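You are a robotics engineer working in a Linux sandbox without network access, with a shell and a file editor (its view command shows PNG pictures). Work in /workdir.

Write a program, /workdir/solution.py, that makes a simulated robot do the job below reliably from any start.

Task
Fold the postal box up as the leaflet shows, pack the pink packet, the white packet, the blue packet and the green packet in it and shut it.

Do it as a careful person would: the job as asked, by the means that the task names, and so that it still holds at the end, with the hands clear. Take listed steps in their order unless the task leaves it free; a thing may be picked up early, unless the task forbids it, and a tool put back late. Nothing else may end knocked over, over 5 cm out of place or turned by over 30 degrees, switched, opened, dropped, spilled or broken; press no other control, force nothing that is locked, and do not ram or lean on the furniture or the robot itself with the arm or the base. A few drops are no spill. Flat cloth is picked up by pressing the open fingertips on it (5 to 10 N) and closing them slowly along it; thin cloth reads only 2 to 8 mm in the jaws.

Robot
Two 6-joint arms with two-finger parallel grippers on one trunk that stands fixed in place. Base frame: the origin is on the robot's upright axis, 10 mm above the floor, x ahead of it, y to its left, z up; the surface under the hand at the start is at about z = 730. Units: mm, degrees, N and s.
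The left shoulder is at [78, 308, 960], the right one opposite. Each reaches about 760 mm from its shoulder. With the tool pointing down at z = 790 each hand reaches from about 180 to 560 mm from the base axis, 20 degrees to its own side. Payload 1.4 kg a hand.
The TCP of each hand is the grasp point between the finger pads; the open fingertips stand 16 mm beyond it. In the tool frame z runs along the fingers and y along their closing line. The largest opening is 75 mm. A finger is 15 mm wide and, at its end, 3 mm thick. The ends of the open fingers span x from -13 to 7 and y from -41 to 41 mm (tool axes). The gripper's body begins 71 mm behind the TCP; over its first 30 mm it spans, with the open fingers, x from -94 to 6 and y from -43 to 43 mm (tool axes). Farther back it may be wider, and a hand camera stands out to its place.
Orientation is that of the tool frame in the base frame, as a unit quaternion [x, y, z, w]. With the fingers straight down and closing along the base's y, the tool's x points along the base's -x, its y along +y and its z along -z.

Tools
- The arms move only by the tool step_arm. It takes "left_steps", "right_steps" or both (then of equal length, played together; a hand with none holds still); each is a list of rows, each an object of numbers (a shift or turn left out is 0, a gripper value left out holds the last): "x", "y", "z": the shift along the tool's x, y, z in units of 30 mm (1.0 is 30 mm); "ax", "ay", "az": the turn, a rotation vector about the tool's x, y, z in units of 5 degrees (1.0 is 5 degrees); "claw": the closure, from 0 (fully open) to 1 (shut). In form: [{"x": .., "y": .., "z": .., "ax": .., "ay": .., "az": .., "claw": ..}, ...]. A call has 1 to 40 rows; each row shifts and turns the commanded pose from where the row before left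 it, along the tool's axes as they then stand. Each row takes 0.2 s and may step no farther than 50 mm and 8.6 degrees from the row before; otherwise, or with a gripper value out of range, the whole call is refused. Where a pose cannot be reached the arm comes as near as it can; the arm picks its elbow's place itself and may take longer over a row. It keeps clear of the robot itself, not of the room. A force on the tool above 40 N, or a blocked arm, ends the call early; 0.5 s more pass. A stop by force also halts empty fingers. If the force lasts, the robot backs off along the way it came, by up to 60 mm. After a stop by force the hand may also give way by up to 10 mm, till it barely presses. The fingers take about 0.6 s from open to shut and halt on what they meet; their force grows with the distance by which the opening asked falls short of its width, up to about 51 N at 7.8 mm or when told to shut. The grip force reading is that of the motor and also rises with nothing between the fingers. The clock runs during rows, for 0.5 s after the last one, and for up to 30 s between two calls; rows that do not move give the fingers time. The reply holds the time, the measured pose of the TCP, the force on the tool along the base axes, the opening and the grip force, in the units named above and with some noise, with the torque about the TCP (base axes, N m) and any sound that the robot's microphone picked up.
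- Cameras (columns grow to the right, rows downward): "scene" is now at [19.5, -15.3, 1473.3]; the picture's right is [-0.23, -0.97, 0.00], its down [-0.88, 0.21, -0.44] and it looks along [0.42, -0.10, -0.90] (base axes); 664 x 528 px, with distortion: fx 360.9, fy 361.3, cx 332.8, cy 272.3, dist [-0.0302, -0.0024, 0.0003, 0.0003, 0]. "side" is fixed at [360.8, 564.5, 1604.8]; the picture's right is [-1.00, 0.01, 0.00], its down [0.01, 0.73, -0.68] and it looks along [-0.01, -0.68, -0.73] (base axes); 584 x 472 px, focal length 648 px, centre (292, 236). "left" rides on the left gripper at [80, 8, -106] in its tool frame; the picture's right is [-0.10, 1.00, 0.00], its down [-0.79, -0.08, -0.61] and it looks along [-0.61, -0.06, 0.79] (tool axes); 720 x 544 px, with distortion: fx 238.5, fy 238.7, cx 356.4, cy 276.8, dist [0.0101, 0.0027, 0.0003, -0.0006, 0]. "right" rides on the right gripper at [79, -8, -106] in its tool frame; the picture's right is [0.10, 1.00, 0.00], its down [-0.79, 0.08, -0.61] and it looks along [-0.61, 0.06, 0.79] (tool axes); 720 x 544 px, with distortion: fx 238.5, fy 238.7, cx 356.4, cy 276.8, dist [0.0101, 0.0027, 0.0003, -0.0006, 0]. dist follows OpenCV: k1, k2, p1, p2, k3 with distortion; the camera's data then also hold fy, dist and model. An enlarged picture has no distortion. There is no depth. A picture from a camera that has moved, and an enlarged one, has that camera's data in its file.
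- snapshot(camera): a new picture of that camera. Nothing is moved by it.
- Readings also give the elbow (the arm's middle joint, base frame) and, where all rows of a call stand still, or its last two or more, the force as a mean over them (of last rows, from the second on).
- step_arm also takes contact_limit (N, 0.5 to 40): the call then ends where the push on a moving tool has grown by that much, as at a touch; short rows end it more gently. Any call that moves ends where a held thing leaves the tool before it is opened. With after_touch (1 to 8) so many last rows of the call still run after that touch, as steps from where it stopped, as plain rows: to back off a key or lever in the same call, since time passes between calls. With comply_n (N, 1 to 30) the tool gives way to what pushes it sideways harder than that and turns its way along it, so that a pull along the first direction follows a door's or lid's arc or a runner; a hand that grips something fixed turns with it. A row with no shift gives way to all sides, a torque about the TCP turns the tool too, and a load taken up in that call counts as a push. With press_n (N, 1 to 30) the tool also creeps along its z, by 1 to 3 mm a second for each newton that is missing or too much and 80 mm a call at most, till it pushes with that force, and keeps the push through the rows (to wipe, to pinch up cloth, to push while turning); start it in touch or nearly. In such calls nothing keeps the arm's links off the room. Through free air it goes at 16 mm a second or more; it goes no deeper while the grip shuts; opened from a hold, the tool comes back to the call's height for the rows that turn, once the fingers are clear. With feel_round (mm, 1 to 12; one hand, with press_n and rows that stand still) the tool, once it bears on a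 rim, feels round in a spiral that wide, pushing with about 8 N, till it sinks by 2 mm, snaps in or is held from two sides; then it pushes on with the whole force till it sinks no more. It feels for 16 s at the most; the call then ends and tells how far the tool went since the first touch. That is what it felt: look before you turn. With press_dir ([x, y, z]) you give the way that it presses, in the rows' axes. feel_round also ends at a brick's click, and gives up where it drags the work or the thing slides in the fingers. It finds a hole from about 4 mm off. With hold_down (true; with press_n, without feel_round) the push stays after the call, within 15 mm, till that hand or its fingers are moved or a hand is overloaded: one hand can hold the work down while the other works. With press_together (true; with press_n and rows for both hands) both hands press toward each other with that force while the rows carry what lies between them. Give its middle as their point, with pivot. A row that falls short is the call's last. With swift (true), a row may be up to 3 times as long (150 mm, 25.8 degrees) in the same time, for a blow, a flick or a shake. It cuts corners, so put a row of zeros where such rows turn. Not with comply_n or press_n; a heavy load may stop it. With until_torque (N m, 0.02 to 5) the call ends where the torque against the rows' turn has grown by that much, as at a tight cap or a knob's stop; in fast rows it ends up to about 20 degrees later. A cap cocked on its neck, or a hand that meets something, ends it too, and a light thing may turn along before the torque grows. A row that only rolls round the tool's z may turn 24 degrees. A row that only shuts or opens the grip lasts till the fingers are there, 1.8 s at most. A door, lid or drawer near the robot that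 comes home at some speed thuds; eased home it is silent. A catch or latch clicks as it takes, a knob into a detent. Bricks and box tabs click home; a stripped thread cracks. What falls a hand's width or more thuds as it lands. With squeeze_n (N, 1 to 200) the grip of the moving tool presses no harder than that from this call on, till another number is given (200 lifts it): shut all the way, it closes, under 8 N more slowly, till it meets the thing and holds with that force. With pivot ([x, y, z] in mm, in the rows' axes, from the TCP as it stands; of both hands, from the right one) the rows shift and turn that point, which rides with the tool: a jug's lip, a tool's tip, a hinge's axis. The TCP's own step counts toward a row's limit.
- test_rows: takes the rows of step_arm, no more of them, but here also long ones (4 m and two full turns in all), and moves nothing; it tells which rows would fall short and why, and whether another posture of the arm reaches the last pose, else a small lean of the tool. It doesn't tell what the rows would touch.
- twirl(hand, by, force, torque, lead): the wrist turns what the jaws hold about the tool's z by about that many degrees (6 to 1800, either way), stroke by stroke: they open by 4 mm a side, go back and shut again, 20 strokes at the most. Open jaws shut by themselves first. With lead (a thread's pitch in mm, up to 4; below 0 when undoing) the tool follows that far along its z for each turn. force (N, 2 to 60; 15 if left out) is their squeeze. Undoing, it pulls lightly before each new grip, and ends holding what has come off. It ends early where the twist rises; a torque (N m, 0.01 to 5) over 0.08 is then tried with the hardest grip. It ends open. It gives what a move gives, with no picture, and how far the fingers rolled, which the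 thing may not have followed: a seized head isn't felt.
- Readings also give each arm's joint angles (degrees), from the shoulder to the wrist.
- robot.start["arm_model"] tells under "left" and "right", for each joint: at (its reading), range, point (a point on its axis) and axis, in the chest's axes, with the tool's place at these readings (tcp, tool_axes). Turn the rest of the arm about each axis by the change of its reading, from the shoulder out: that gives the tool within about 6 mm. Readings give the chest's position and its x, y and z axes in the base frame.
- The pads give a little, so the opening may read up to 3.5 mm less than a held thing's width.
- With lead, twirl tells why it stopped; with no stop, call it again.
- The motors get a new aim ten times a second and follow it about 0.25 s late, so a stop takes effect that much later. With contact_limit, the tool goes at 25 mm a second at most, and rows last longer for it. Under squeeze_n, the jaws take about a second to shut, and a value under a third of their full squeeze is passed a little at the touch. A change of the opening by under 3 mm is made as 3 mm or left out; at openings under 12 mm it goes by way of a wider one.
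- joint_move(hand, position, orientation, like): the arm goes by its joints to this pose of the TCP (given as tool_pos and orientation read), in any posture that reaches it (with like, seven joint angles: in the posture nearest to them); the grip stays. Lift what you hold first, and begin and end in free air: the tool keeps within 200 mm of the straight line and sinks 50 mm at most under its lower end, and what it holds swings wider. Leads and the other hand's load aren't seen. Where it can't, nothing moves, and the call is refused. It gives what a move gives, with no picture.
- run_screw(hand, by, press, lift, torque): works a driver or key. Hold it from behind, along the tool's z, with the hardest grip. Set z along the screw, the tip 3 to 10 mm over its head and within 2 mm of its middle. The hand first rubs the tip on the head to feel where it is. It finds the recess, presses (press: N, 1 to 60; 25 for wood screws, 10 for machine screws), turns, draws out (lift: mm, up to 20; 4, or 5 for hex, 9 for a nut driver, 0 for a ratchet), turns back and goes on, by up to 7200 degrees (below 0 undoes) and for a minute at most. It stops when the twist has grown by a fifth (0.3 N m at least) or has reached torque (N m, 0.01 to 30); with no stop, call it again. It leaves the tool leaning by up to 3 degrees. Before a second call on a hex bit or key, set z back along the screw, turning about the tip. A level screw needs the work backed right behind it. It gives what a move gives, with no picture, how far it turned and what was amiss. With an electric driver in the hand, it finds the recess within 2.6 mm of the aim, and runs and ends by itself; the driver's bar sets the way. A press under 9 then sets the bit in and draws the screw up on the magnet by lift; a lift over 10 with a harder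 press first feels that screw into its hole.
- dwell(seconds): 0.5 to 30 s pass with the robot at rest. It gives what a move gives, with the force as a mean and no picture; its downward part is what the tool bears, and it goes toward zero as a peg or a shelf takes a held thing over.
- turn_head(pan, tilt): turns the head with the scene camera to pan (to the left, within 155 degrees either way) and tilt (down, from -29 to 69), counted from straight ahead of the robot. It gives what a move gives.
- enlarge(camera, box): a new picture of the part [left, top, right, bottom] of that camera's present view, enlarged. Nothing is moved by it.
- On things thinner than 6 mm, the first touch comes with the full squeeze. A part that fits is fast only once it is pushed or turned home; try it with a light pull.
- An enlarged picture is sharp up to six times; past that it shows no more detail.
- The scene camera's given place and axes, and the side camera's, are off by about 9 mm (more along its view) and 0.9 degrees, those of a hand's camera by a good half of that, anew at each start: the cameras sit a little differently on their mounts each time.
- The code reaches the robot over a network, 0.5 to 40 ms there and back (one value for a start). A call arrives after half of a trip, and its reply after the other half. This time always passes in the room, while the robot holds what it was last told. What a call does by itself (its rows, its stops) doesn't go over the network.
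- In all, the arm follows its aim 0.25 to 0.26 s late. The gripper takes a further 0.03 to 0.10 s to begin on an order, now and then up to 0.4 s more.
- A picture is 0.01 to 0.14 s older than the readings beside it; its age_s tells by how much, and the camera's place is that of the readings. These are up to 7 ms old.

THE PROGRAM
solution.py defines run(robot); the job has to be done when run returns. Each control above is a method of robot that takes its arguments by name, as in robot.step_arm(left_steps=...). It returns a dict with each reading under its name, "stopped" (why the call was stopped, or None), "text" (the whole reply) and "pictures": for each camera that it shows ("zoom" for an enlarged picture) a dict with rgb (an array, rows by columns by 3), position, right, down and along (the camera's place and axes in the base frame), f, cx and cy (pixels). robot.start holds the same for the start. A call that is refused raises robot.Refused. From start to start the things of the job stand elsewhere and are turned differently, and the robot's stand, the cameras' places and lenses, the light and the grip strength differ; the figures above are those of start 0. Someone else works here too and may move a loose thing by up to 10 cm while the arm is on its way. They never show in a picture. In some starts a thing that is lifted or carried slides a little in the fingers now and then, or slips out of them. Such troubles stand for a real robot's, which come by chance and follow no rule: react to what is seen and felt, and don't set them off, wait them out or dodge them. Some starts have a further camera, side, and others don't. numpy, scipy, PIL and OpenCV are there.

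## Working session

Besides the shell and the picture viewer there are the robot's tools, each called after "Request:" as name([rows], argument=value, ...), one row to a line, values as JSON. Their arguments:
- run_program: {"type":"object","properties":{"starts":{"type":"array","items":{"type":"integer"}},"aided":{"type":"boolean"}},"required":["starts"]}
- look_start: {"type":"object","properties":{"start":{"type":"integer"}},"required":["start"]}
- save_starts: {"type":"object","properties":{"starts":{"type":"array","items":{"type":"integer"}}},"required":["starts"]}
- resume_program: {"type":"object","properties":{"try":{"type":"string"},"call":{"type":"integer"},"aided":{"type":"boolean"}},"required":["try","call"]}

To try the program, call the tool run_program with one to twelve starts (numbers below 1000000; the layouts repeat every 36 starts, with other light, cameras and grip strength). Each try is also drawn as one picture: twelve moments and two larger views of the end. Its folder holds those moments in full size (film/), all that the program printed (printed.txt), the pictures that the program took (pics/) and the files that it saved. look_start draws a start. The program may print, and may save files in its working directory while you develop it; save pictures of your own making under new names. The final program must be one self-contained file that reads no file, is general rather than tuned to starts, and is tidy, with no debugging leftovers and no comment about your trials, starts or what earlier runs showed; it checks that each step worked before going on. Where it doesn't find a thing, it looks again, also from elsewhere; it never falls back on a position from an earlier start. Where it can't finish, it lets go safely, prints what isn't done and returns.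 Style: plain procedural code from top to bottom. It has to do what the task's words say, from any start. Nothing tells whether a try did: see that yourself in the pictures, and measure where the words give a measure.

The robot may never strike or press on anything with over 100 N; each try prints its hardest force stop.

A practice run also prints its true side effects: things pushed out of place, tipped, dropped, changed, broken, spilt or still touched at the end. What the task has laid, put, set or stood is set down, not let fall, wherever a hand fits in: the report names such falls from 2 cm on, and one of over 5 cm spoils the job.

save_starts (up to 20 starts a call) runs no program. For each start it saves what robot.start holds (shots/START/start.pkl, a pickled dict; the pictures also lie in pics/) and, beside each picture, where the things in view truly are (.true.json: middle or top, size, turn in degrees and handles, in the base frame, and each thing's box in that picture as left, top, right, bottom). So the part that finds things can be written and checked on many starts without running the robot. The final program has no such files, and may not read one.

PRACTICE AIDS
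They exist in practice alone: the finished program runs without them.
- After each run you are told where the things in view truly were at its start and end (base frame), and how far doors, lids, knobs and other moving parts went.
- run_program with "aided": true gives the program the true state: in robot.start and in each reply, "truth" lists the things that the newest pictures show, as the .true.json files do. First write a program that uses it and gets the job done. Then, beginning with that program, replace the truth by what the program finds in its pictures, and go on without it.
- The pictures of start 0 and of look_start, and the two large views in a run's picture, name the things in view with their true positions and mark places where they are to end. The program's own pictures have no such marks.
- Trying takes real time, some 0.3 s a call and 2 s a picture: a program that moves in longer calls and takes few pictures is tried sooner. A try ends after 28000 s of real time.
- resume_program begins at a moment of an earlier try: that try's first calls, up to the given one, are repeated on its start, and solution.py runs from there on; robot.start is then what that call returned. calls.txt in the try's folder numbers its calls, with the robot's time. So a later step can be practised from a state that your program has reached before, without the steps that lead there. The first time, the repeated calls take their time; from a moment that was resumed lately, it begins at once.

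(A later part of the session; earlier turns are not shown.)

```bash
cd /workdir; ls; wc -l src/*; ls dev | head -80; ls tries 2>/dev/null | tail -20
```

```text
dev
pics
runs
shots
solution.py
src
start0
   183 src/a_geometry.py
   103 src/b_box.py
   197 src/c_camera.py
   129 src/d_move.py
   266 src/e_room.py
   224 src/f_start.py
   508 src/h_fold.py
   114 src/i_pack.py
   170 src/j_arrange.py
   201 src/k_job.py
  2095 total
a.png
b.png
base0.py
build.py
c.png
cal25.pkl
cal25b.pkl
do
dry.py
dryall
e_.py
ed.py
exp.py
fakesurvey.py
h_fold_hook.py
harness.py
hinges.py
kin0.py
looks.py
m0.png
m1.png
m2.png
mont.py
o
ortho.py
ov.py
ov2.py
rect.py
s
src_063
src_088
src_090
src_094
src_098
steps.py
summ.py
sv_0.pkl
sv_1.pkl
sv_10.pkl
sv_11.pkl
sv_12.pkl
sv_13.pkl
sv_14.pkl
sv_15.pkl
sv_16.pkl
sv_17.pkl
sv_18.pkl
sv_19.pkl
sv_2.pkl
sv_20.pkl
sv_21.pkl
sv_22.pkl
sv_23.pkl
sv_24.pkl
sv_25.pkl
sv_26.pkl
sv_27.pkl
sv_28.pkl
sv_29.pkl
sv_3.pkl
sv_30.pkl
sv_31.pkl
sv_32.pkl
sv_33.pkl
sv_34.pkl
sv_35.pkl
sv_4.pkl
sv_5.pkl
sv_6.pkl
sv_7.pkl
sv_8.pkl
sv_9.pkl
t.py
t1.py
t2.py
t3.py
t_find.py
t_folds.py
t_map.py
tr.py
```

```bash
cd /workdir; cat src/a_geometry.py src/b_box.py src/c_camera.py
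```

```text
import re
from functools import partial
from itertools import product

import cv2
import numpy as np
from scipy import ndimage
from scipy.optimize import differential_evolution, least_squares
from scipy.spatial.distance import cdist
from scipy.spatial.transform import Rotation

inv = np.linalg.inv
norm = np.linalg.norm
EYE = np.eye(4)

# What the program knows at present: readings, calibration, the box and its surroundings.
S = {}


class GiveUp(Exception):
    """A step cannot be done."""


# ---------------------------------------------------------------- rigid transforms

def turn(axis, degrees):
    """4x4 turn(s) about coordinate axis 0, 1 or 2."""
    a = np.radians(degrees)
    m = np.zeros(np.shape(a) + (4, 4)) + EYE
    i, j = (axis + 1) % 3, (axis + 2) % 3
    m[..., i, i] = m[..., j, j] = np.cos(a)
    m[..., j, i] = np.sin(a)
    m[..., i, j] = -np.sin(a)
    return m


def shift(*xyz):
    """4x4 shift(s), from three numbers or an array of vectors."""
    v = np.asarray(xyz if len(xyz) == 3 else xyz[0], float)
    m = np.zeros(v.shape[:-1] + (4, 4)) + EYE
    m[..., :3, 3] = v
    return m


def motion(x):
    """4x4 from a shift and a rotation vector in degrees."""
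    m = shift(x[:3])
    m[:3, :3] = cv2.Rodrigues(np.radians(np.asarray(x[3:6], float)))[0]
    return m


def unmotion(m):
    return np.r_[m[:3, 3], np.degrees(Rotation.from_matrix(m[:3, :3]).as_rotvec())]


def carry(m, points):
    """Points under one transform, or under each of several."""
    return np.asarray(points, float) @ np.swapaxes(m[..., :3, :3], -1, -2) + (m[:3, 3] if m.ndim == 2 else m[..., None, :3, 3])


def unit(v):
    v = np.asarray(v, float)
    return v / (norm(v, axis=-1, keepdims=True) + 1e-9)


def flat_pose(x, y, yaw):
    return shift(np.stack([x, y, 0 * x], -1)) @ turn(2, yaw)


def flat_numbers(m):
    return np.array([m[0, 3], m[1, 3], np.degrees(np.arctan2(m[1, 0], m[0, 0]))])


def grid(*axes):
    return np.stack(np.meshgrid(*axes, indexing="ij"), -1).reshape(-1, len(axes)).astype(float)


def between(a, b, step, turn_step=6.0):
    """Poses along the straight line from a (left out) to b."""
    spin = unmotion(inv(a) @ b)[3:]
    way = b[:3, 3] - a[:3, 3]
    n = int(max(norm(way) / step, norm(spin) / turn_step)) + 1
    return [shift(way * k / n) @ a @ motion(np.r_[0, 0, 0, spin * k / n]) for k in range(1, n + 1)]


# ---------------------------------------------------------------- the arms

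SIDE = {"left": 1, "right": -1}
OTHER = {"left": "right", "right": "left"}
JOINT_LOW = np.array([-148, -88, 2, -88, 2, -118.0])
JOINT_HIGH = np.array([173, 118, 175, 88, 178, 118.0])
TOOL = shift(166.3, 0, -44) @ turn(1, 90)
TIP = shift(0, 0, 14)


def arm_frames(hand, q):
    """Frames of the six links and of the TCP, counted from the arm's foot."""
    s = SIDE[hand]
    q = np.asarray(q, float)
    frames = [turn(2, -s * q[..., 0])]
    for link in (shift(20, 0, 0) @ turn(1, q[..., 1]),
                 shift(0, 0, 264) @ turn(1, q[..., 2] - 90),
                 shift(245, 0, 60) @ turn(1, q[..., 3]),
                 shift(74, 0, 0) @ turn(2, s * (q[..., 4] - 90)),
                 turn(0, -s * q[..., 5]), TOOL):
        frames.append(frames[-1] @ link)
    return frames


def arm_joints(hand, tcp):
    """Joint angles for TCP pose(s) counted from the arm's foot; NaN where out of reach."""
    s = SIDE[hand]
    wrist = tcp @ inv(TOOL)
    x, y, z = np.moveaxis(wrist[..., :3, 3], -1, 0)
    swing = np.degrees(np.arctan2(y, x))
    m = turn(2, -swing) @ wrist
    yaw = np.arcsin(np.clip(m[..., 1, 0], -1, 1))
    pitch = np.arctan2(-m[..., 2, 0], m[..., 0, 0])
    roll = np.arctan2(-m[..., 1, 2], m[..., 1, 1])
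    out = np.hypot(x, y) - 20 - 74 * np.cos(pitch)
    up = z + 74 * np.sin(pitch)
    fore = np.hypot(245, 60)
    c = (out ** 2 + up ** 2 - 264 ** 2 - fore ** 2) / (2 * 264 * fore)
    bend = np.arccos(np.where(np.abs(c) < 1, c, np.nan))
    shoulder = np.degrees(np.arctan2(out, up) - np.arctan2(fore * np.sin(bend), 264 + fore * c))
    elbow = np.degrees(bend + np.arctan2(60, 245))
    return np.stack([-s * swing, shoulder, elbow, np.degrees(pitch) - shoulder - elbow + 90,
                     90 + s * np.degrees(yaw), -s * np.degrees(roll)], -1)


def foot(hand):
    return shift(60, 300 * SIDE[hand], 960)


def weight_torques(hand, q):
    """Rough torque (N m) of the arm's own weight on each joint."""
    f = arm_frames(hand, q)
    masses = [(1, 1.3, (0, 0, 132)), (2, 1.0, (122, 0, 30)), (3, 0.45, (74, 0, 0)),
              (4, 0.35, (10, 0, 0)), (5, 0.6, (75, 0, -10))]
    torques = np.zeros(np.shape(q))
    for link, mass, centre in masses:
        at = f[link] @ np.r_[centre, 1]
        for j in range(1, min(link, 4) + 1):
            axis = f[j][..., :3, 1] if j < 4 else SIDE[hand] * f[j][..., :3, 2]
            lever = at[..., :3] - f[j][..., :3, 3]
            torques[..., j] += 0.00981 * mass * (axis[..., 1] * lever[..., 0] - axis[..., 0] * lever[..., 1])
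    return torques


# An arm's calibration: its foot (6), joint offsets (6), sag per N m (6), camera mount (6).
CAL_MEAN = np.r_[np.zeros(12), 0, 0.05, 0.04, 0.35, 0.9, 0, np.zeros(6)]
CAL_SPREAD = np.r_[12, 12, 15, 1, 1, 1.5, 0.01, 1, 1, 2.5, 2.5, 3,
                   0.001, 0.02, 0.03, 0.2, 0.5, 0.001, 3, 3, 6, 0.4, 0.4, 0.4]


def true_foot(hand, cal):
    return shift(0, 0, -S["table_z"]) @ foot(hand) @ motion(cal[:6])


def true_frames(hand, q, cal=None):
    """Link and TCP frames in the table frame, for joint readings q."""
    cal = S["cal"][hand] if cal is None else cal
    base = true_foot(hand, cal)
    return [base @ f for f in arm_frames(hand, q + cal[6:12] + cal[12:18] * weight_torques(hand, q))]


def tip_pose(hand, q=None):
    """Pose of the point midway between the fingertips, in the table frame."""
    return true_frames(hand, S["q"][hand] if q is None else q)[-1] @ TIP


def tip_joints(hand, tip):
    """Joint readings at which the fingertips truly have the given pose(s)."""
    cal = S["cal"][hand]
    q = arm_joints(hand, inv(true_foot(hand, cal)) @ np.asarray(tip) @ inv(TIP)) - cal[6:12]
    return q - cal[12:18] * weight_torques(hand, q)


def joint_room(q):
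    """Degrees left to the nearest joint limit (a stretched elbow counts as one)."""
    low = JOINT_LOW + [0, 0, 20, 0, 15, 0]
    high = JOINT_HIGH - [0, 0, 0, 0, 15, 0]
    return np.nan_to_num(np.minimum(q - low, high - q), nan=-99).min(-1)
# ---------------------------------------------------------------- the box

# Box frame: origin under the middle of the floor, x to the front wall, y to the right side, z up.
CARD = 3.0
PACKETS = {"pink": (70, 44, 26), "white": (72, 42, 19), "blue": (66, 46, 21), "green": (68, 42, 28)}
LOCKED = {"front": 90, "top": 78, "inner": 102, "left side": 89, "right side": 89, "left front ear": 90, "right front ear": 90}


def mirrored(half):
    return half + [(x, -y) for x, y in half[::-1]]


def list_panels():
    """name: (parent, point on the crease, way from the crease outward, outline in the flat blank)."""
    panels = {
        "floor": (None, None, None, mirrored([(91.6, 106.5), (-91.6, 106.5)])),
        "front": ("floor", (91.6, 0), (1, 0), mirrored([(139.6, 108), (91.6, 108)])),
        "top": ("front", (139.6, 0), (1, 0), mirrored([(146.4, 103.6), (139.6, 104)])),
        "inner": ("top", (146.4, 0), (1, 0), mirrored([(192.6, 41.5), (195.5, 43), (195.5, 75), (192.6, 76.5),
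                                                       (192.6, 100.8), (146.4, 103.6)])),
        "back": ("floor", (-91.6, 0), (-1, 0), mirrored([(-91.6, 106.5), (-139.6, 106.5)])),
        "lid": ("back", (-139.6, 0), (-1, 0), mirrored([(-139.6, 102.5), (-312.5, 102.5)])),
        "flap": ("lid", (-312.5, 0), (-1, 0), mirrored([(-312.5, 97.4), (-352.3, 85.4)])),
    }
    for s, name in ((1, "right "), (-1, "left ")):
        for part, parent, crease, way, outline in (
                ("side", "floor", (0, 106.5), (0, 1),
                 [(88.2, 106.5), (88.2, 154.5), (-88.2, 154.5), (-88.2, 106.5)]),
                ("front ear", name + "side", (88.2, 131), (1, 0),
                 [(88.2, 110), (148.2, 110), (148.2, 142.5), (128.4, 152.5), (88.2, 152.5)]),
                ("back ear", name + "side", (-88.2, 131), (-1, 0),
                 [(-88.2, 152.5), (-123.4, 152.5), (-143.5, 142.5), (-143.5, 110), (-88.2, 110)]),
                ("wing", "lid", (-226, 102.1), (0, 1),
                 [(-145, 102.5), (-146.8, 109.3), (-155.7, 121.3), (-170.7, 132.2), (-189.5, 142),
                  (-290.3, 142), (-305.8, 102.5)])):
            panels[name + part] = (parent, (crease[0], s * crease[1]), (way[0], s * way[1]),
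                                   [(x, s * y) for x, y in outline][::s])
    return panels


PANELS = list_panels()
# A crease's frame in the flat blank: x along it, y out across its panel, z toward the box's inside.
CREASES = {name: shift(*at, CARD / 2) @ turn(2, np.degrees(np.arctan2(way[1], way[0])) - 90)
           for name, (parent, at, way, _) in PANELS.items() if parent}


def crease_turn(name, degrees):
    return CREASES[name] @ turn(0, degrees) @ inv(CREASES[name])


def panel_poses(box, folds):
    """For each panel, the transform from the flat blank to where the panel now is."""
    poses = {"floor": box}
    for name, (parent, _, _, _) in PANELS.items():
        if parent:
            poses[name] = poses[parent] @ crease_turn(name, folds.get(name, 0.0))
    return poses


def crease_frame(name, folds=None):
    """The crease's frame in the box frame, turned with its panel."""
    return panel_poses(EYE, {**S["folds"], **(folds or {})})[name] @ CREASES[name]


def pose_stack(box, folds):
    return np.array(list(panel_poses(box, folds).values()))


def list_edges():
    """Frames along the panels' outlines in the flat blank (x along the edge, y outward), and the panel of each."""
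    frames, owners = [], []
    for number, (_, _, _, outline) in enumerate(PANELS.values()):
        corners = np.array(outline, float)
        for a, b in zip(corners, np.roll(corners, -1, 0)):
            length, way = norm(b - a), unit(b - a)
            for t in np.linspace(3, length - 3, int(length / 4)) if length > 9 else []:
                frames.append(shift(*a + way * t, CARD / 2) @ turn(2, np.degrees(np.arctan2(-way[1], -way[0]))))
                owners.append(number)
    return np.array(frames), np.array(owners)


def draw_blank():
    """The number of the panel at each millimetre of the flat blank, from (-400, -200) on."""
    numbers = np.full((400, 640), 255, np.uint8)
    for number, (_, _, _, outline) in enumerate(PANELS.values()):
        cv2.fillPoly(numbers, [np.int32(np.round(np.add(outline, (400, 200))))], number)
    return numbers


EDGES, EDGE_PANEL = list_edges()
BLANK = draw_blank()
OUTLINES = [np.array([np.insert(outline, 2, z, 1) for z in np.linspace(0.3, CARD - 0.3, 4)]) for _, _, _, outline in PANELS.values()]
# Those of the edges that are cut, not creased.
CUT = BLANK[tuple(np.int32((EDGES @ (0, 1.6, 0, 1))[:, 1::-1] + (200.5, 400.5)).T)] == 255


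def panel_hits(poses, points):
    """Where the ray from the origin through each point meets each panel: 1 is at the point, inf is a miss."""
    eye, goals = carry(inv(poses), [(0, 0, 0)]), carry(inv(poses), points)
    share = (CARD / 2 - eye[..., 2]) / (goals[..., 2] - eye[..., 2] + 1e-9)
    x, y = (np.clip(eye[..., i] + share * (goals[..., i] - eye[..., i]) + middle + 0.5, 0, size).astype(int)
            for i, middle, size in ((0, 400, 639), (1, 200, 399)))
    return np.where((BLANK[y, x] == np.arange(len(poses))[:, None]) & (share > 0), share, np.inf)
# ---------------------------------------------------------------- pictures

def stated_pose(picture):
    """The camera's pose in the base frame, as the robot states it."""
    m = shift(picture["position"])
    axes = np.array([picture["right"], picture["down"], picture["along"]]).T
    m[:3, :3] = Rotation.from_matrix(axes).as_matrix()
    return m


def to_pixels(picture, points):
    """Pixels of points that are given in the camera's frame."""
    z = np.maximum(points[..., 2], 1)
    x, y = points[..., 0] / z, points[..., 1] / z
    if picture.get("dist") is not None:
        k1, k2, p1, p2, k3 = picture["dist"]
        r = np.minimum(x * x + y * y, 4)
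        g = 1 + k1 * r + k2 * r * r + k3 * r ** 3
        x, y = (x * g + 2 * p1 * x * y + p2 * (r + 2 * x * x), y * g + p1 * (r + 2 * y * y) + 2 * p2 * x * y)
    return np.stack([picture["cx"] + picture["f"] * x, picture["cy"] + picture.get("fy", picture["f"]) * y], -1) - 0.5


def sample(image, pixels):
    """Image values at pixel positions of any shape; zero outside the image."""
    xy = np.clip(pixels, -1e4, 1e4).astype(np.float32)
    grid = xy.reshape(-1, xy.shape[-2], 2)
    values = cv2.remap(image, grid[..., 0], grid[..., 1], cv2.INTER_LINEAR)
    return values.reshape(xy.shape[:-1] + image.shape[2:])


# Log ratios of red to green and of green to blue, counted from the table's; tolerance; least log brightness.
HUES = {"table": (0, 0, 0.15, -1.3), "card": (0.44, 0.17, 0.18, -1.5), "white": (0.24, -0.15, 0.13, -0.1),
        "pink": (0.72, -0.3, 0.28, -1.5), "blue": (-0.2, -0.7, 0.45, -1.5), "green": (-0.6, 0.38, 0.48, -1.5)}


def colour_maps(picture):
    """A mask for each of the hues, and how much redder than the table each pixel is."""
    rgb = cv2.GaussianBlur(picture["rgb"].astype(np.float32), (0, 0), 0.8) + 2
    logs = np.log(np.dstack([rgb[..., :2] / rgb[..., 1:], rgb[..., 1]]))
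    green = (logs[..., 1] - logs[..., 0] > 0.25) & (logs[..., 0] < -0.1) & (logs[..., 2] > 3)
    table = np.median(logs[green], 0) if green.mean() > 0.02 else np.float32([-0.25, 0.14, 4.4])
    red, yellow, light = np.moveaxis(logs - table, -1, 0)
    maps = {name: np.float32((np.hypot(red - a, yellow - b) < spread) & (light > least))
            for name, (a, b, spread, least) in HUES.items()}
    return {**maps, "redness": rgb[..., 0] - np.exp(table[0]) * rgb[..., 1], "light": light}


def free_edges(poses):
    """Numbers of the edge frames that a camera at the origin sees against what lies beyond the box."""
    frames = poses[EDGE_PANEL] @ EDGES
    across = unit(np.cross(frames[:, :3, 0], frames[:, :3, 3]))
    across *= np.sign((across * frames[:, :3, 1]).sum(1))[:, None]
    return np.flatnonzero(np.all([np.isinf(panel_hits(poses, frames[:, :3, 3] + d * across)).all(0) for d in (2.5, 5, 8)], 0))


def trace_rim(picture, maps, poses, edges, reach):
    """Where card meets table near those edges. Gives their panels, their points in the flat blank, the pixels
    found and the outward normals there."""
    frames = poses[EDGE_PANEL[edges]] @ EDGES[edges]
    along, outward, normal, middle = np.moveaxis(frames[:, :3], -1, 0)
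    half = -CARD / 2 * np.sign((middle * normal).sum(1))[:, None]
    points = middle + half * normal
    at = to_pixels(picture, points)
    out = unit((to_pixels(picture, points + along) - at)[:, ::-1] * [1, -1])
    out *= np.sign(((to_pixels(picture, points + outward) - at) * out).sum(1))[:, None]
    thick = np.maximum(((to_pixels(picture, middle - half * normal) - at) * out).sum(1), 0)
    steps = np.arange(-reach, reach + 0.1, 0.5)
    n = out[:, None]
    line = at[:, None] + steps[:, None] * n
    drop = sample(maps["redness"], line - 0.75 * n) - sample(maps["redness"], line + 0.75 * n)
    fits = (sample(maps["card"], line - 2.5 * n) > 0.9) & (sample(maps["table"], line + (3 + thick[:, None, None]) * n) > 0.9)
    score = drop * fits * (1 - 0.5 * np.abs(steps) / reach)
    i = np.arange(len(at))
    j = np.clip(score.argmax(1), 1, len(steps) - 2)
    for _ in range(2):
        j = np.clip(j + (drop[i, j + 1] > drop[i, j]) - (drop[i, j - 1] > drop[i, j]).astype(int), 1, len(steps) - 2)
    peak = (drop[i, j + 1] - drop[i, j - 1]) / (2 * drop[i, j] - drop[i, j + 1] - drop[i, j - 1] + 1e-6)
    found = at + (steps[j] + 0.25 * np.clip(peak, -1, 1))[:, None] * out
    good = (score[i, j] > 1.5) & (points[:, 2] > 20)
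    return EDGE_PANEL[edges][good], (EDGES[edges, :, 3] + half * (0, 0, 1, 0))[good], found[good], out[good]


def rim_errors(picture, poses, traced):
    panels, points, found, out = traced
    return ((to_pixels(picture, (poses[panels] @ points[..., None])[:, :3, 0]) - found) * out).sum(1)


def fit_view(picture, view, reaches=(40, 30, 20, 12, 8, 5, 4)):
    """Refine view (box to camera) by the panels that still lie flat; also gives the rim that agrees with it."""
    maps, poses = colour_maps(picture), pose_stack(EYE, S["folds"])
    edges = free_edges(view @ poses)
    edges = edges[poses[EDGE_PANEL[edges], 2, 2] > 0.9995]
    for reach in reaches:
        traced = trace_rim(picture, maps, view @ poses, edges, reach)
        fit = least_squares(lambda x: np.r_[rim_errors(picture, motion(x) @ view @ poses, traced), x * reach / 40],
                            np.zeros(6), loss="cauchy", f_scale=reach / 8, max_nfev=15)
        view = motion(fit.x) @ view
    agree = np.abs(rim_errors(picture, view @ poses, traced)) < 0.7
    return view, tuple(part[agree] for part in traced)


def edge_map(picture, maps):
    """Above zero where an edge runs through a pixel, below it on plain card or table."""
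    logs = cv2.GaussianBlur(np.log(picture["rgb"].astype(np.float32) + 12), (0, 0), 0.8)
    steep = np.square(np.gradient(logs, axis=(0, 1))).sum(0).mean(2)
    ground = maps["card"] + maps["table"] + maps["white"]
    return (steep / (steep + 6 * np.median(steep[ground > 0]) + 3e-4) - 0.3) * (cv2.dilate(ground, np.ones((9, 9))) > 0)


def likeness(picture, card, edges, poses):
    """How well panels at those poses (camera frame) match a picture: by the card they cover and the edges they show."""
    cover = np.zeros(card.shape, np.uint8)
    for pose, outline in zip(poses, OUTLINES):
        layers = np.int32(16 * to_pixels(picture, carry(pose, outline)))
        cv2.polylines(cv2.fillPoly(cover, layers[:1], 1, shift=4), layers, True, 1, shift=4)
    frames = poses[EDGE_PANEL[CUT]] @ EDGES[CUT]
    frames = frames[(panel_hits(poses, frames[:, :3, 3]) > 0.996).all(0)]
    lines = cv2.morphologyEx(cover, cv2.MORPH_GRADIENT, None)
    cv2.polylines(lines, np.int32(16 * to_pixels(picture, carry(frames, [(-2, 0, 0), (2, 0, 0)]))), False, 1, 2, shift=4)
    return sum(weight * cv2.mean(values, mask)[0] * cv2.countNonZero(mask) for values, mask, weight in ((card, cover, 0.15), (edges, lines, 0.4)))


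def hand_camera(hand, q, cal=None):
    """True pose of a hand's camera in the table frame."""
    cal = S["cal"][hand] if cal is None else cal
    return true_frames(hand, q, cal)[-1] @ S["mount"][hand] @ motion(cal[18:24])


def fit_arm(hand, sights):
    """Calibrate an arm from (joint readings, picture, traced rim, panel poses) of several views."""
    qs = np.array([sight[0] for sight in sights])

    def errors(x):
        cameras = inv(hand_camera(hand, qs + np.c_[x[24:] * 0.12, np.zeros((len(qs), 5))],
                                  CAL_MEAN + CAL_SPREAD * x[:24]))
        return np.concatenate([rim_errors(picture, camera @ poses, traced) / 0.6
                               for camera, (_, picture, traced, poses) in zip(cameras, sights)] + [x])

    fit = least_squares(errors, np.r_[(S["cal"][hand] - CAL_MEAN) / CAL_SPREAD, np.zeros(len(qs))], method="lm")
    S["cal"][hand] = CAL_MEAN + CAL_SPREAD * fit.x[:24]
    return 0.6 * np.sqrt(np.mean(fit.fun[:-len(fit.x)] ** 2))


# ---------------------------------------------------------------- finding things with the scene camera

def search(picture, camera, layers, points, weights, guesses, spread):
    """The flat pose, near one of the guesses (x, y, yaw), at which the points best agree with the layers of a
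    picture, each point having a weight for each layer. Also gives the agreement."""
    rng = np.random.default_rng(0)
    layers = np.atleast_3d(cv2.GaussianBlur(np.dstack(layers), (0, 0), 1))
    for shrink in 0.65 ** np.arange(8):
        scores = np.concatenate([
            sample(layers, to_pixels(picture, carry(inv(camera) @ flat_pose(*some.T), points))).reshape(len(some), -1)
            @ np.ravel(weights) for some in np.array_split(guesses, len(guesses) // 500 + 1)])
        best = guesses[np.argsort(-scores)[:12]]
        guesses = np.vstack([best, *best + rng.normal(size=(25, len(best), 3)) * spread * shrink])
    return flat_pose(*best[0]), scores.max()


def search_box(picture, maps, guesses):
    points = grid(np.arange(-420, 250, 18), np.arange(-216, 217, 18), [CARD])
    view = inv(S["scene"]) @ S["box"]
    inside = np.isfinite(panel_hits(pose_stack(view, S["folds"]), carry(view, points))).any(0)
    near = ndimage.binary_dilation(inside.reshape(-1, 25), iterations=2).ravel()
    return search(picture, S["scene"], [maps["card"] - maps["table"]], points[near], (2 * inside[near] - 1) / near.sum(), guesses, (15, 15, 5))


def search_packet(picture, camera, maps, name):
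    """A packet is a block of its colour with a white label on top, and table or card around it."""
    half = np.array(PACKETS[name]) / 2
    points = grid(np.arange(-55, 56, 5), np.arange(-45, 46, 5), [half[2]])
    beyond = (np.abs(points[:, :2]) - half[:2]).max(1)
    label = (np.abs(points[:, :2]) < (17, 12)).all(1)
    body, ring = (beyond < 0) & ~label, (beyond > 3) & (beyond < 18)
    points[label, 2] *= 2
    weights = np.c_[body / body.sum() - ring / ring.sum(), 0.5 * label / label.sum(), ring / ring.sum() - body / body.sum()]
    spots = grid(np.arange(100, 900, 5), np.arange(-750, 750, 5), [half[2]]).reshape(160, 300, 3)
    ground = maps["table"] + maps["card"]
    steep = norm(spots - camera[:3, 3], axis=-1) < 1.9 * camera[2, 3]
    plan = steep * sample(maps[name], to_pixels(picture, carry(inv(camera), spots)))
    blob = (cv2.blur(plan, (11, 11)) - cv2.blur(plan, (25, 25)))[::2, ::2].ravel()
    guesses = np.vstack([grid([x], [y], np.arange(0, 180, 20)) for x, y, _ in spots[::2, ::2].reshape(-1, 3)[np.argsort(-blob)[:160]]])
    return search(picture, camera, [maps[name], maps["white"], ground], points, weights / 2.5, guesses, (4, 4, 9))


def search_leaflet(picture, maps):
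    """The leaflet is a board of 420 by 305 mm that stands near the blank, leans back and faces the robot."""
    points = grid(np.arange(-262.5, 263, 21), np.r_[-40, -25, -8, 8, 25, 40:300:35], [0])
    board = (np.abs(points[:, 0]) < 210) & (points[:, 1] > 0)
    points[points[:, 1] > 0] = carry(turn(0, 60), points[points[:, 1] > 0])
    guesses = grid(np.arange(150, 900, 35), np.arange(-750, 750, 35), np.arange(-150, -29, 12))
    guesses[:, 2] += np.degrees(np.arctan2(guesses[:, 1], guesses[:, 0]))
    weights = np.c_[1 - 2 * board, 0.3 * board, 2 * board] / np.where(board, board.sum(), (~board).sum())[:, None]
    drawings = np.minimum(cv2.blur(maps["card"], (25, 25)), cv2.blur(maps["white"], (25, 25)))
    from_box = cdist((flat_pose(*guesses.T) @ (0, 76, 0, 1))[:, :3], carry(S["box"], grid((-250, -80, 90), [0], [0]))).min(1)
    return search(picture, S["scene"], [maps["table"], maps["white"] + maps["card"], drawings], points, weights,
                  guesses[(from_box > 200) & (from_box < 600)], (15, 15, 5))
```

```bash
cd /workdir; cat src/d_move.py src/e_room.py
```

```text
# ---------------------------------------------------------------- moving

def read_tcp(reply, hand):
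    m = shift(reply[hand + "_tool_pos"])
    m[:3, :3] = Rotation.from_quat(reply[hand + "_orientation"]).as_matrix()
    return m


def take_readings(reply):
    """Note joint angles (sharpened by the finer position reading) and openings."""
    S["reply"] = reply
    S["clicks"] = S.get("clicks", 0) + reply["text"].count("click")
    for hand in SIDE:
        q = np.delete(reply[hand + "_joint angles"], 2)
        places = (foot(hand) @ arm_frames(hand, q + np.vstack([np.zeros(6), 0.01 * np.eye(6)]))[-1])[:, :3, 3]
        slope = (places[1:] - places[0]).T / 0.01
        miss = reply[hand + "_tool_pos"] - places[0]
        S["q"][hand] = q + slope.T @ np.linalg.solve(slope @ slope.T + 2 * np.eye(3), miss)
        S["width"][hand] = reply[hand + "_width"]


ROW_UNITS = {"x": 30, "y": 30, "z": 30, "ax": 5, "ay": 5, "az": 5}


def step_row(a, b):
    return {key: float(value / size) for value, (key, size) in zip(unmotion(inv(a) @ b), ROW_UNITS.items())}


def send(hand, rows, **options):
    """One call for one hand. Gives why it ended early, if it did."""
    reply = S["robot"].step_arm(**{hand + "_steps": rows}, **options)
    take_readings(reply)
    short = re.search(r"out of reach.*?row (\d+).*?short by ([\d.]+) mm and ([\d.]+)", reply["text"])
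    stopped = reply["stopped"] or short and short[0]
    if reply["stopped"]:
        S["aim"] = {arm: read_tcp(reply, arm) for arm in SIDE}
        S["unsure"] = set(SIDE)
    elif short:
        steps = np.array([[row.get(key, 0.0) * size for key, size in ROW_UNITS.items()] for row in rows[:int(short[1])]])
        steps[-1] *= max(1 - norm((float(short[2]), 3 * float(short[3]))) / (norm(steps[-1] * (1, 1, 1, 3, 3, 3)) + 1e-6), 0)
        for step in steps:
            S["aim"][hand] = S["aim"][hand] @ motion(step)
        S["unsure"].add(hand)
    if stopped: log("STOPPED", stopped)
    if stopped and "left the tool" not in stopped:
        S["shunned"].append((hand, S["q"][hand]))
    return stopped


def play(hand, path, jaws=None, carrying=False, **options):
    """Send a hand along a list of joint aims, one row each. False if it was stopped on the way."""
    poses = [S["aim"][hand]]
    for tcp in foot(hand) @ arm_frames(hand, path)[-1]:
        poses += between(poses[-1], tcp, 45, 8)
    grips = [{}] * len(poses)
    if jaws is not None:
        widths = np.interp(np.linspace(0, 1, len(poses)), np.linspace(0, 1, np.size(jaws)), np.ravel(jaws))
        grips = [{"claw": float(np.clip(1 - width / 75, 0, 1))} for width in widths]
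    todo = list(zip(poses, grips))[1:]
    resumed = 0
    while todo:
        todo[:1] = [(pose, todo[0][1]) for pose in between(S["aim"][hand], todo[0][0], 46, 8.2)]
        part = todo[:40]
        starts = [S["aim"][hand]] + [pose for pose, _ in part]
        rows = [{**step_row(start, pose), **grip} for start, (pose, grip) in zip(starts, part)]
        stopped = send(hand, rows, **options)
        if not stopped:
            S["aim"][hand], todo = part[-1][0], todo[40:]
            continue
        # Card that stops touching both fingers also ends a call; that is no reason to give up.
        left_at = re.search(r"row (\d+).*left the tool", stopped)
        resumed += 1
        if carrying or not left_at or resumed > 4:
            return False
        todo = todo[min(int(left_at.group(1)), len(part)) - 1:]
    return True


def aimed_joints(hand):
    return arm_joints(hand, inv(foot(hand)) @ S["aim"][hand])


def aimed_tip(hand):
    return tip_pose(hand, aimed_joints(hand))


# The joints are springs with friction: N m per degree, and degrees that each trails its aim.
STIFFNESS = np.array([1.4, 1.4, 1.4, 0.175, 0.175, 0.175])
TRAIL = np.array([0.25, 0.8, 0.7, 0.45, 0.5, 0.45])
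MOST_LEAD = np.array([4, 4, 4, 12, 12, 4])


def force_lead(hand, q, force, spot=(0, 0, 0)):
    """How far the aims must lead joint angles q for the hand to push with force at that spot of it."""
    tips = tip_pose(hand, q[:, None] + np.vstack([np.zeros(6), 0.01 * np.eye(6)]))
    places = tips[..., :3, 3] + (tips[..., :3, :3] * np.reshape(spot, (-1, 1, 1, 3))).sum(-1)
    levers = (places[:, 1:] - places[:, :1]) / np.radians(0.01) / 1000
    return (levers * np.reshape(force, (-1, 1, 3))).sum(-1) / STIFFNESS


def follow(hand, path, force=(0, 0, 0), spot=(0, 0, 0), lead=0.0, **options):
    """Take the joints along path, making up for friction, with the fingertips pushing with force."""
    path = np.asarray(path)
    change = np.diff(np.vstack([S["want"][hand], path]), axis=0)
    change[0] = path[0] - S["q"][hand]
    aims = path + TRAIL * np.tanh(change / 0.08) + force_lead(hand, path, force, spot) + lead
    if len(aims) == 1:
        aims = np.nan_to_num(np.linspace(aimed_joints(hand) - aims[0], 0, 4)[1:]) + aims
    S["want"][hand] = path[-1]
    done = play(hand, np.clip(aims, JOINT_LOW + 0.5, JOINT_HIGH - 0.5), **options)
    if not done:
        S["want"][hand] = S["q"][hand]
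    return done


def slide(hand, tips, step=10.0, force=(0, 0, 0), **options):
    """Take the fingertips in straight lines through the given poses, step mm a row."""
    poses = [tip_pose(hand, S["want"][hand])]
    for tip in np.reshape(tips, (-1, 4, 4)):
        poses += between(poses[-1], tip, step, min(6.0, step))
    path = tip_joints(hand, poses[1:])
    path = path[np.isfinite(path).all(1)]
    return len(path) > 0 and follow(hand, path, force, **options)


def set_jaws(hand, width, squeeze_n=200):
    for _ in range(3):
        if not send(hand, [{"claw": float(np.clip(1 - width / 75, 0, 1))}, {}], squeeze_n=squeeze_n):
            break
# ---------------------------------------------------------------- room to move

# The robot as balls: (link, x, y, z, radius) for the arm, (x, y, z, radius) from the fingertips for the hand.
ARM_BALLS = [(1, 0, 0, 20, 50), (1, 0, 0, 105, 45), (1, 0, 0, 185, 45), (1, 0, 0, 264, 58), (2, 50, 0, 55, 52),
             (2, 115, 0, 60, 40), (2, 180, 0, 60, 38), (2, 245, 0, 60, 46), (3, 37, 0, 25, 40),
             (3, 74, 0, 60, 42), (3, 74, 0, 0, 38)]
PALM_BALLS = np.array([(-44, 0, -150, 31), (-44, 0, -122, 31), (-83, 0, -118, 18),
                       (10, 0, -138, 14), (45, 0, -138, 16), (87, 0, -136, 26)]
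                      + [(x, y, -95, 19) for x in (-80, -44, -7) for y in (-30, 0, 30)], float)
BODY = len(ARM_BALLS) + len(PALM_BALLS)


def list_finger_balls():
    balls = []
    for depth in (1, 7, 14, 22, 31, 41, 52, 64, 76):
        radius = np.interp(depth, (0, 28, 70), (1, 3, 12))
        back = np.interp(depth, (0, 48, 60, 68), (-5, -48, -65, -92)) + radius
        for x in np.linspace(7 - radius, back, int((7 - radius - back) / (7 + radius)) + 2):
            balls += [(x, radius, -depth, radius), (x, -radius, -depth, radius)]
    return np.array(balls)


FINGER_BALLS = list_finger_balls()
OUTER_BALLS = np.r_[3:BODY, BODY + np.flatnonzero(np.isin(FINGER_BALLS[:, 2], (-1, -41, -76)))]
PARKED = np.array([-45, 0, 85, 82, 90, 0.0])


def placed(pose, balls):
    centres = balls[..., :3] @ np.swapaxes(pose[..., :3, :3], -1, -2) + pose[..., None, :3, 3]
    return np.concatenate([centres, np.broadcast_to(balls[..., 3:], centres.shape[:-1] + (1,))], -1)


def finger_balls(width):
    return FINGER_BALLS + np.sign(FINGER_BALLS) * [0, 0.5, 0, 0] * np.asarray(width, float)[..., None, None]


def robot_balls(hand, q, width):
    """All balls of one arm, in the table frame: the first BODY of them are not fingers."""
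    frames = true_frames(hand, q)
    tip = frames[-1] @ TIP
    return np.concatenate([placed(frames[ball[0]], np.array([ball[1:]], float)) for ball in ARM_BALLS]
                          + [placed(tip, PALM_BALLS), placed(tip, finger_balls(width))], -2)


def block_gaps(balls, pose, half):
    """Distance of each ball from a block with that middle pose and those half sizes."""
    beyond = np.abs((balls[..., :3] - pose[..., None, :3, 3]) @ pose[..., :3, :3]) - half
    outside = np.maximum(beyond, 0)
    return np.sqrt((outside * outside).sum(-1)) + np.minimum(beyond.max(-1), 0) - balls[..., 3]


def ball_gaps(balls, others):
    """Distance of each ball from the nearest of the others."""
    others = others.reshape(-1, 4)
    gaps = cdist(balls.reshape(-1, 4)[:, :3], others[:, :3]) - others[:, 3]
    return gaps.min(1).reshape(balls.shape[:-1]) - balls[..., 3]


MAP = grid(np.arange(-200, 1000, 10), np.arange(-900, 900, 10), [0]).reshape(120, 180, 3)


def read_map(name, points):
    """How far points lie within the table's edge ("table"), or from what else stands on it ("clear")."""
    cells = np.clip(np.rint((points[..., :2] - MAP[0, 0, :2]) / 10).astype(int), 0, (119, 179))
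    return S[name][cells[..., 0], cells[..., 1]]


def trunk_blocks():
    """The robot's shoulder plate and the mast of its head."""
    return [(shift(40, 0, 830 - S["table_z"]), (120, 430, 30)), (shift(-30, 0, 1200 - S["table_z"]), (50, 40, 350))]


def panel_blocks(box, folds):
    blocks = {}
    for name, pose in panel_poses(box, folds).items():
        outline = np.array(PANELS[name][3])
        low, high = outline.min(0), outline.max(0)
        blocks[name] = (pose @ shift(*(low + high) / 2, CARD / 2), np.r_[(high - low) / 2, CARD / 2])
    return blocks


def work_blocks(box=None, folds=None):
    """The box's panels and the packets, as they are or as they would be."""
    blocks = panel_blocks(S["box"] if box is None else box, {**S["folds"], **(folds or {})})
    for name, pose in S["packets"].items():
        blocks[name] = (pose @ shift(0, 0, PACKETS[name][2] / 2), np.array(PACKETS[name]) / 2)
    return blocks


def spare_room(balls, blocks, touch=()):
    """Millimetres to spare for each pose of an arm. Its fingers may meet what touch names."""
    near = balls[..., 4:, :]
    own = norm(balls[..., 11:, None, :3] - balls[..., None, :3, :3], axis=-1).min(-1) - balls[..., 11:, 3] - 55
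    spare = [own.min(-1)] + [block_gaps(near, *block).min(-1) - 8 for block in trunk_blocks() + S["obstacles"]]
    gaps = {name: block_gaps(near, *block) for name, block in blocks.items()}
    gaps["table"] = near[..., 2] - near[..., 3]
    for name, gap in gaps.items():
        spare.append(1.5 * gap[..., :BODY - 4].min(-1) - 3)
        if name not in touch:
            spare.append(3 * gap[..., BODY - 4:].min(-1) - 3)
    return np.min(spare, axis=0)


def joint_line(a, b, step):
    return np.linspace(a, b, int(np.abs((b - a) * [1, 1, 1, 0.7, 0.6, 0.6]).max() / step) + 2)


def find_way(hand, goal, bulk=0.0):
    """Joint waypoints that take an arm to goal through free air, or None. Its load stands out by bulk."""
    blocks, other = work_blocks(), OTHER[hand]
    others = robot_balls(other, np.array([S["q"][other], aimed_joints(other)]), S["width"][other])

    def spare(path):
        balls = robot_balls(hand, path, S["width"][hand])
        balls[:, BODY:BODY + 8, 3] += bulk
        return np.minimum(spare_room(balls, blocks), ball_gaps(balls, others).min(-1) - 15)

    def free(a, b):
        path = joint_line(a, b, 1.5)
        from_ends = np.abs(path[:, None] - ends).max(-1)
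        return (spare(path) > np.minimum((at_ends - 2 + 0.7 * from_ends).min(-1), 18)).all()

    ends = np.array([S["q"][hand], goal])
    at_ends = spare(ends)
    if free(*ends):
        return [goal]
    rng = np.random.default_rng(0)
    trees = [[ends[0]]], [[ends[1]]]
    for k in range(400):
        grown, facing = trees[k % 2], trees[1 - k % 2]
        branch = grown[rng.integers(len(grown))]
        q = branch[-1] + rng.uniform(0.3, 1.5) * rng.normal([0, -10, -6, 8, 0, 0], [8, 6, 8, 12, 8, 12])
        if joint_room(q) > 2 and q[1] > -35 and free(branch[-1], q):
            grown.append(branch + [q])
            for rest in sorted(facing, key=lambda way: norm(way[-1] - q))[:2] + facing[-1:]:
                if free(q, rest[-1]):
                    return (grown[-1] + rest[::-1])[::1 - 2 * (k % 2)][1:]
    return None


def travel(hand, goal, bulk=0.0):
    """Take an arm to joint angles goal through free air."""
    for _ in range(3):
        way = find_way(hand, goal, bulk)
        if way is None:
            break
        way = [S["q"][hand]] + way
        if follow(hand, np.vstack([joint_line(a, b, 5)[1:] for a, b in zip(way, way[1:])])):
            return
    raise GiveUp(f"the {hand} arm finds no free way")


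def park(*hands):
    for hand in sorted(hands, key=lambda hand: find_way(hand, PARKED) is None):
        if np.abs(S["want"][hand] - PARKED).max() > 1:
            travel(hand, PARKED)
        if hand in S["unsure"]:
            # A stop leaves the commanded pose only roughly known; a joint move sets it anew.
            S["aim"][hand] = aim = foot(hand) @ arm_frames(hand, PARKED)[-1]
            take_readings(S["robot"].joint_move(hand=hand, position=aim[:3, 3].tolist(), like=np.insert(PARKED, 2, 0).tolist(),
                                                orientation=Rotation.from_matrix(aim[:3, :3]).as_quat().tolist()))
            S["unsure"].remove(hand)


# A move is a dict: hand, tips (fingertip poses in the box frame, the first in free air), widths,
# forces (box frame), touch, cost, and the folds or box poses that it brings about on the way.

def make_move(hand, tips, widths, touch, cost, forces=(0, 0, 0), **more):
    return dict(hand=hand, tips=np.array(tips), widths=np.broadcast_to(widths, len(tips)), touch=touch, cost=cost,
                forces=np.broadcast_to(forces, (len(tips), 3)), **more)


def misgiving(hand, path):
    """A cost for coming near postures in which something has gone wrong during this step."""
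    return sum(9 * np.exp(-cdist(path, [q], "sqeuclidean").min() / 500) for arm, q in S["shunned"] if arm == hand)


def within_reach(hand, moves, most):
    """That hand's moves which its joints allow, the most promising first."""
    own = [move for move in moves if move["hand"] == hand]
    for poses in (slice(2, 3), slice(None)):
        if not own:
            return []
        paths = tip_joints(hand, S["box"] @ np.array([move["tips"][poses] for move in own]))
        rooms = joint_room(paths).min(1)
        good = (rooms > 2) & (np.abs(np.diff(paths, axis=1)) < 100).all((1, 2))
        own = [move for move, ok in zip(own, good) if ok]
    found = [{**move, "path": path, "score": min(2 * room, 30) - move["cost"] - misgiving(hand, path)}
             for move, path, room in zip(own, paths[good], rooms[good])]
    return sorted(found, key=lambda move: -move["score"])[:most]


def with_room(moves):
    """Those of one hand's like moves that have room, each with its millimetres to spare and the balls it sweeps."""
    if not moves:
        return []
    hand, count = moves[0]["hand"], len(moves[0]["tips"])
    path, widths, forces = (np.concatenate([move[key] for move in moves]) for key in ("path", "widths", "forces"))
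    folds = {name: np.concatenate([np.broadcast_to(move["folds"][name], count) for move in moves])
             for name in moves[0].get("folds") or ()}
    boxes = np.concatenate([move["boxes"] for move in moves]) if "boxes" in moves[0] else EYE
    aims = path + force_lead(hand, path, forces @ S["box"][:3, :3].T)
    balls, aimed = robot_balls(hand, path, widths), robot_balls(hand, aims, widths)[:, OUTER_BALLS]
    plate = block_gaps(aimed[:, 1:], *trunk_blocks()[0]).min(1)
    spares = np.min([spare_room(balls, work_blocks(S["box"] @ boxes, folds), moves[0]["touch"]), plate - 12,
                     10 * np.minimum(aims - JOINT_LOW - [0, 0, 15, 0, 5, 0], JOINT_HIGH - [0, 0, 0, 0, 5, 0] - aims).min(1),
                     np.where(forces[:, 2] < -5, read_map("table", balls[:, BODY]) - 20, 30)], 0).reshape(-1, count).min(1)
    swept = np.stack([balls[:, OUTER_BALLS], aimed], 1).reshape(len(moves), count, -1, 4)
    return [{**move, "spare": min(spare, 30), "balls": own, "score": move["score"] - max(42 - gaps.min(), 0)}
            for move, spare, own, gaps in zip(moves, spares, swept, plate.reshape(-1, count)) if spare > 0]


def choose(moves, holds=None, beside=None):
    """The best move, with the best of the holds for the other hand under "hold". None if nothing fits.
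    It has to end clear of the balls beside."""
    best = {"score": -np.inf}
    for hand in SIDE:
        own = within_reach(hand, moves, 240)
        helps = with_room(within_reach(OTHER[hand], holds, 300)) if own and holds else []
        if holds and not helps:
            continue
        costs, spares = np.reshape([(30 - hold["score"], hold["spare"]) for hold in helps], (-1, 2)).T
        held = np.array([hold["balls"][-1] for hold in helps])
        ceiling = (spares - costs).max() if holds else 30
        while own and own[0]["score"] + ceiling > best["score"] + 3:
            for move in with_room(own[:20]):
                if beside is not None:
                    move["spare"] = min(move["spare"], ball_gaps(move["balls"][-3:], beside).min() - 18)
                scores = move["score"] + (np.minimum(move["spare"], spares) - costs if holds else np.r_[move["spare"]])
                hopeful = np.flatnonzero((scores > best["score"]) & (move["spare"] > 0))
                if holds and len(hopeful):
                    gaps = ball_gaps(held[hopeful, 4::3], move["balls"][1::3, 4:len(OUTER_BALLS)]).min(1) - 15
                    hopeful = hopeful[(gaps > 0) & (move["score"] + gaps - costs[hopeful] > best["score"])]
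                    gaps = ball_gaps(held[hopeful], move["balls"]).min(1) - 15
                    scores[hopeful] = np.minimum(scores[hopeful], move["score"] + gaps - costs[hopeful])
                    hopeful = hopeful[gaps > 0]
                if len(hopeful):
                    i = hopeful[scores[hopeful].argmax()]
                    best = {**move, "score": scores[i], "hold": helps[i] if holds else None}
            own = own[20:]
    return best if "hand" in best else None


def begin_move(move):
    """Bring the hand, with the right opening, to the move's first pose."""
    hand = move["hand"]
    if abs(S["width"][hand] - move["widths"][0]) > 2:
        set_jaws(hand, move["widths"][0])
    goal = tip_joints(hand, S["box"] @ move["tips"][0])
    travel(hand, goal if joint_room(goal) > -3 else move["path"][0])


def go_through(move, first, last, step=4.0, **options):
    """Play the move's poses first to last, with its forces, step mm a row."""
    tips, forces, widths = [], [], []
    for i in range(first, last + 1):
        part = between(move["tips"][max(i - 1, 0)], move["tips"][i], step, min(step, 6))
        tips += part
        forces += list(np.linspace(move["forces"][max(i - 1, 0)], move["forces"][i], len(part) + 1)[1:])
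        widths += list(np.linspace(move["widths"][max(i - 1, 0)], move["widths"][i], len(part) + 1)[1:])
    path = tip_joints(move["hand"], S["box"] @ np.array(tips))
    if not np.isfinite(path).all():
        return False
    options.setdefault("jaws", widths)
    return follow(move["hand"], path, np.array(forces) @ S["box"][:3, :3].T,
                  np.outer(widths, (0, move.get("finger", 0) / 2, 0)), **options)
```

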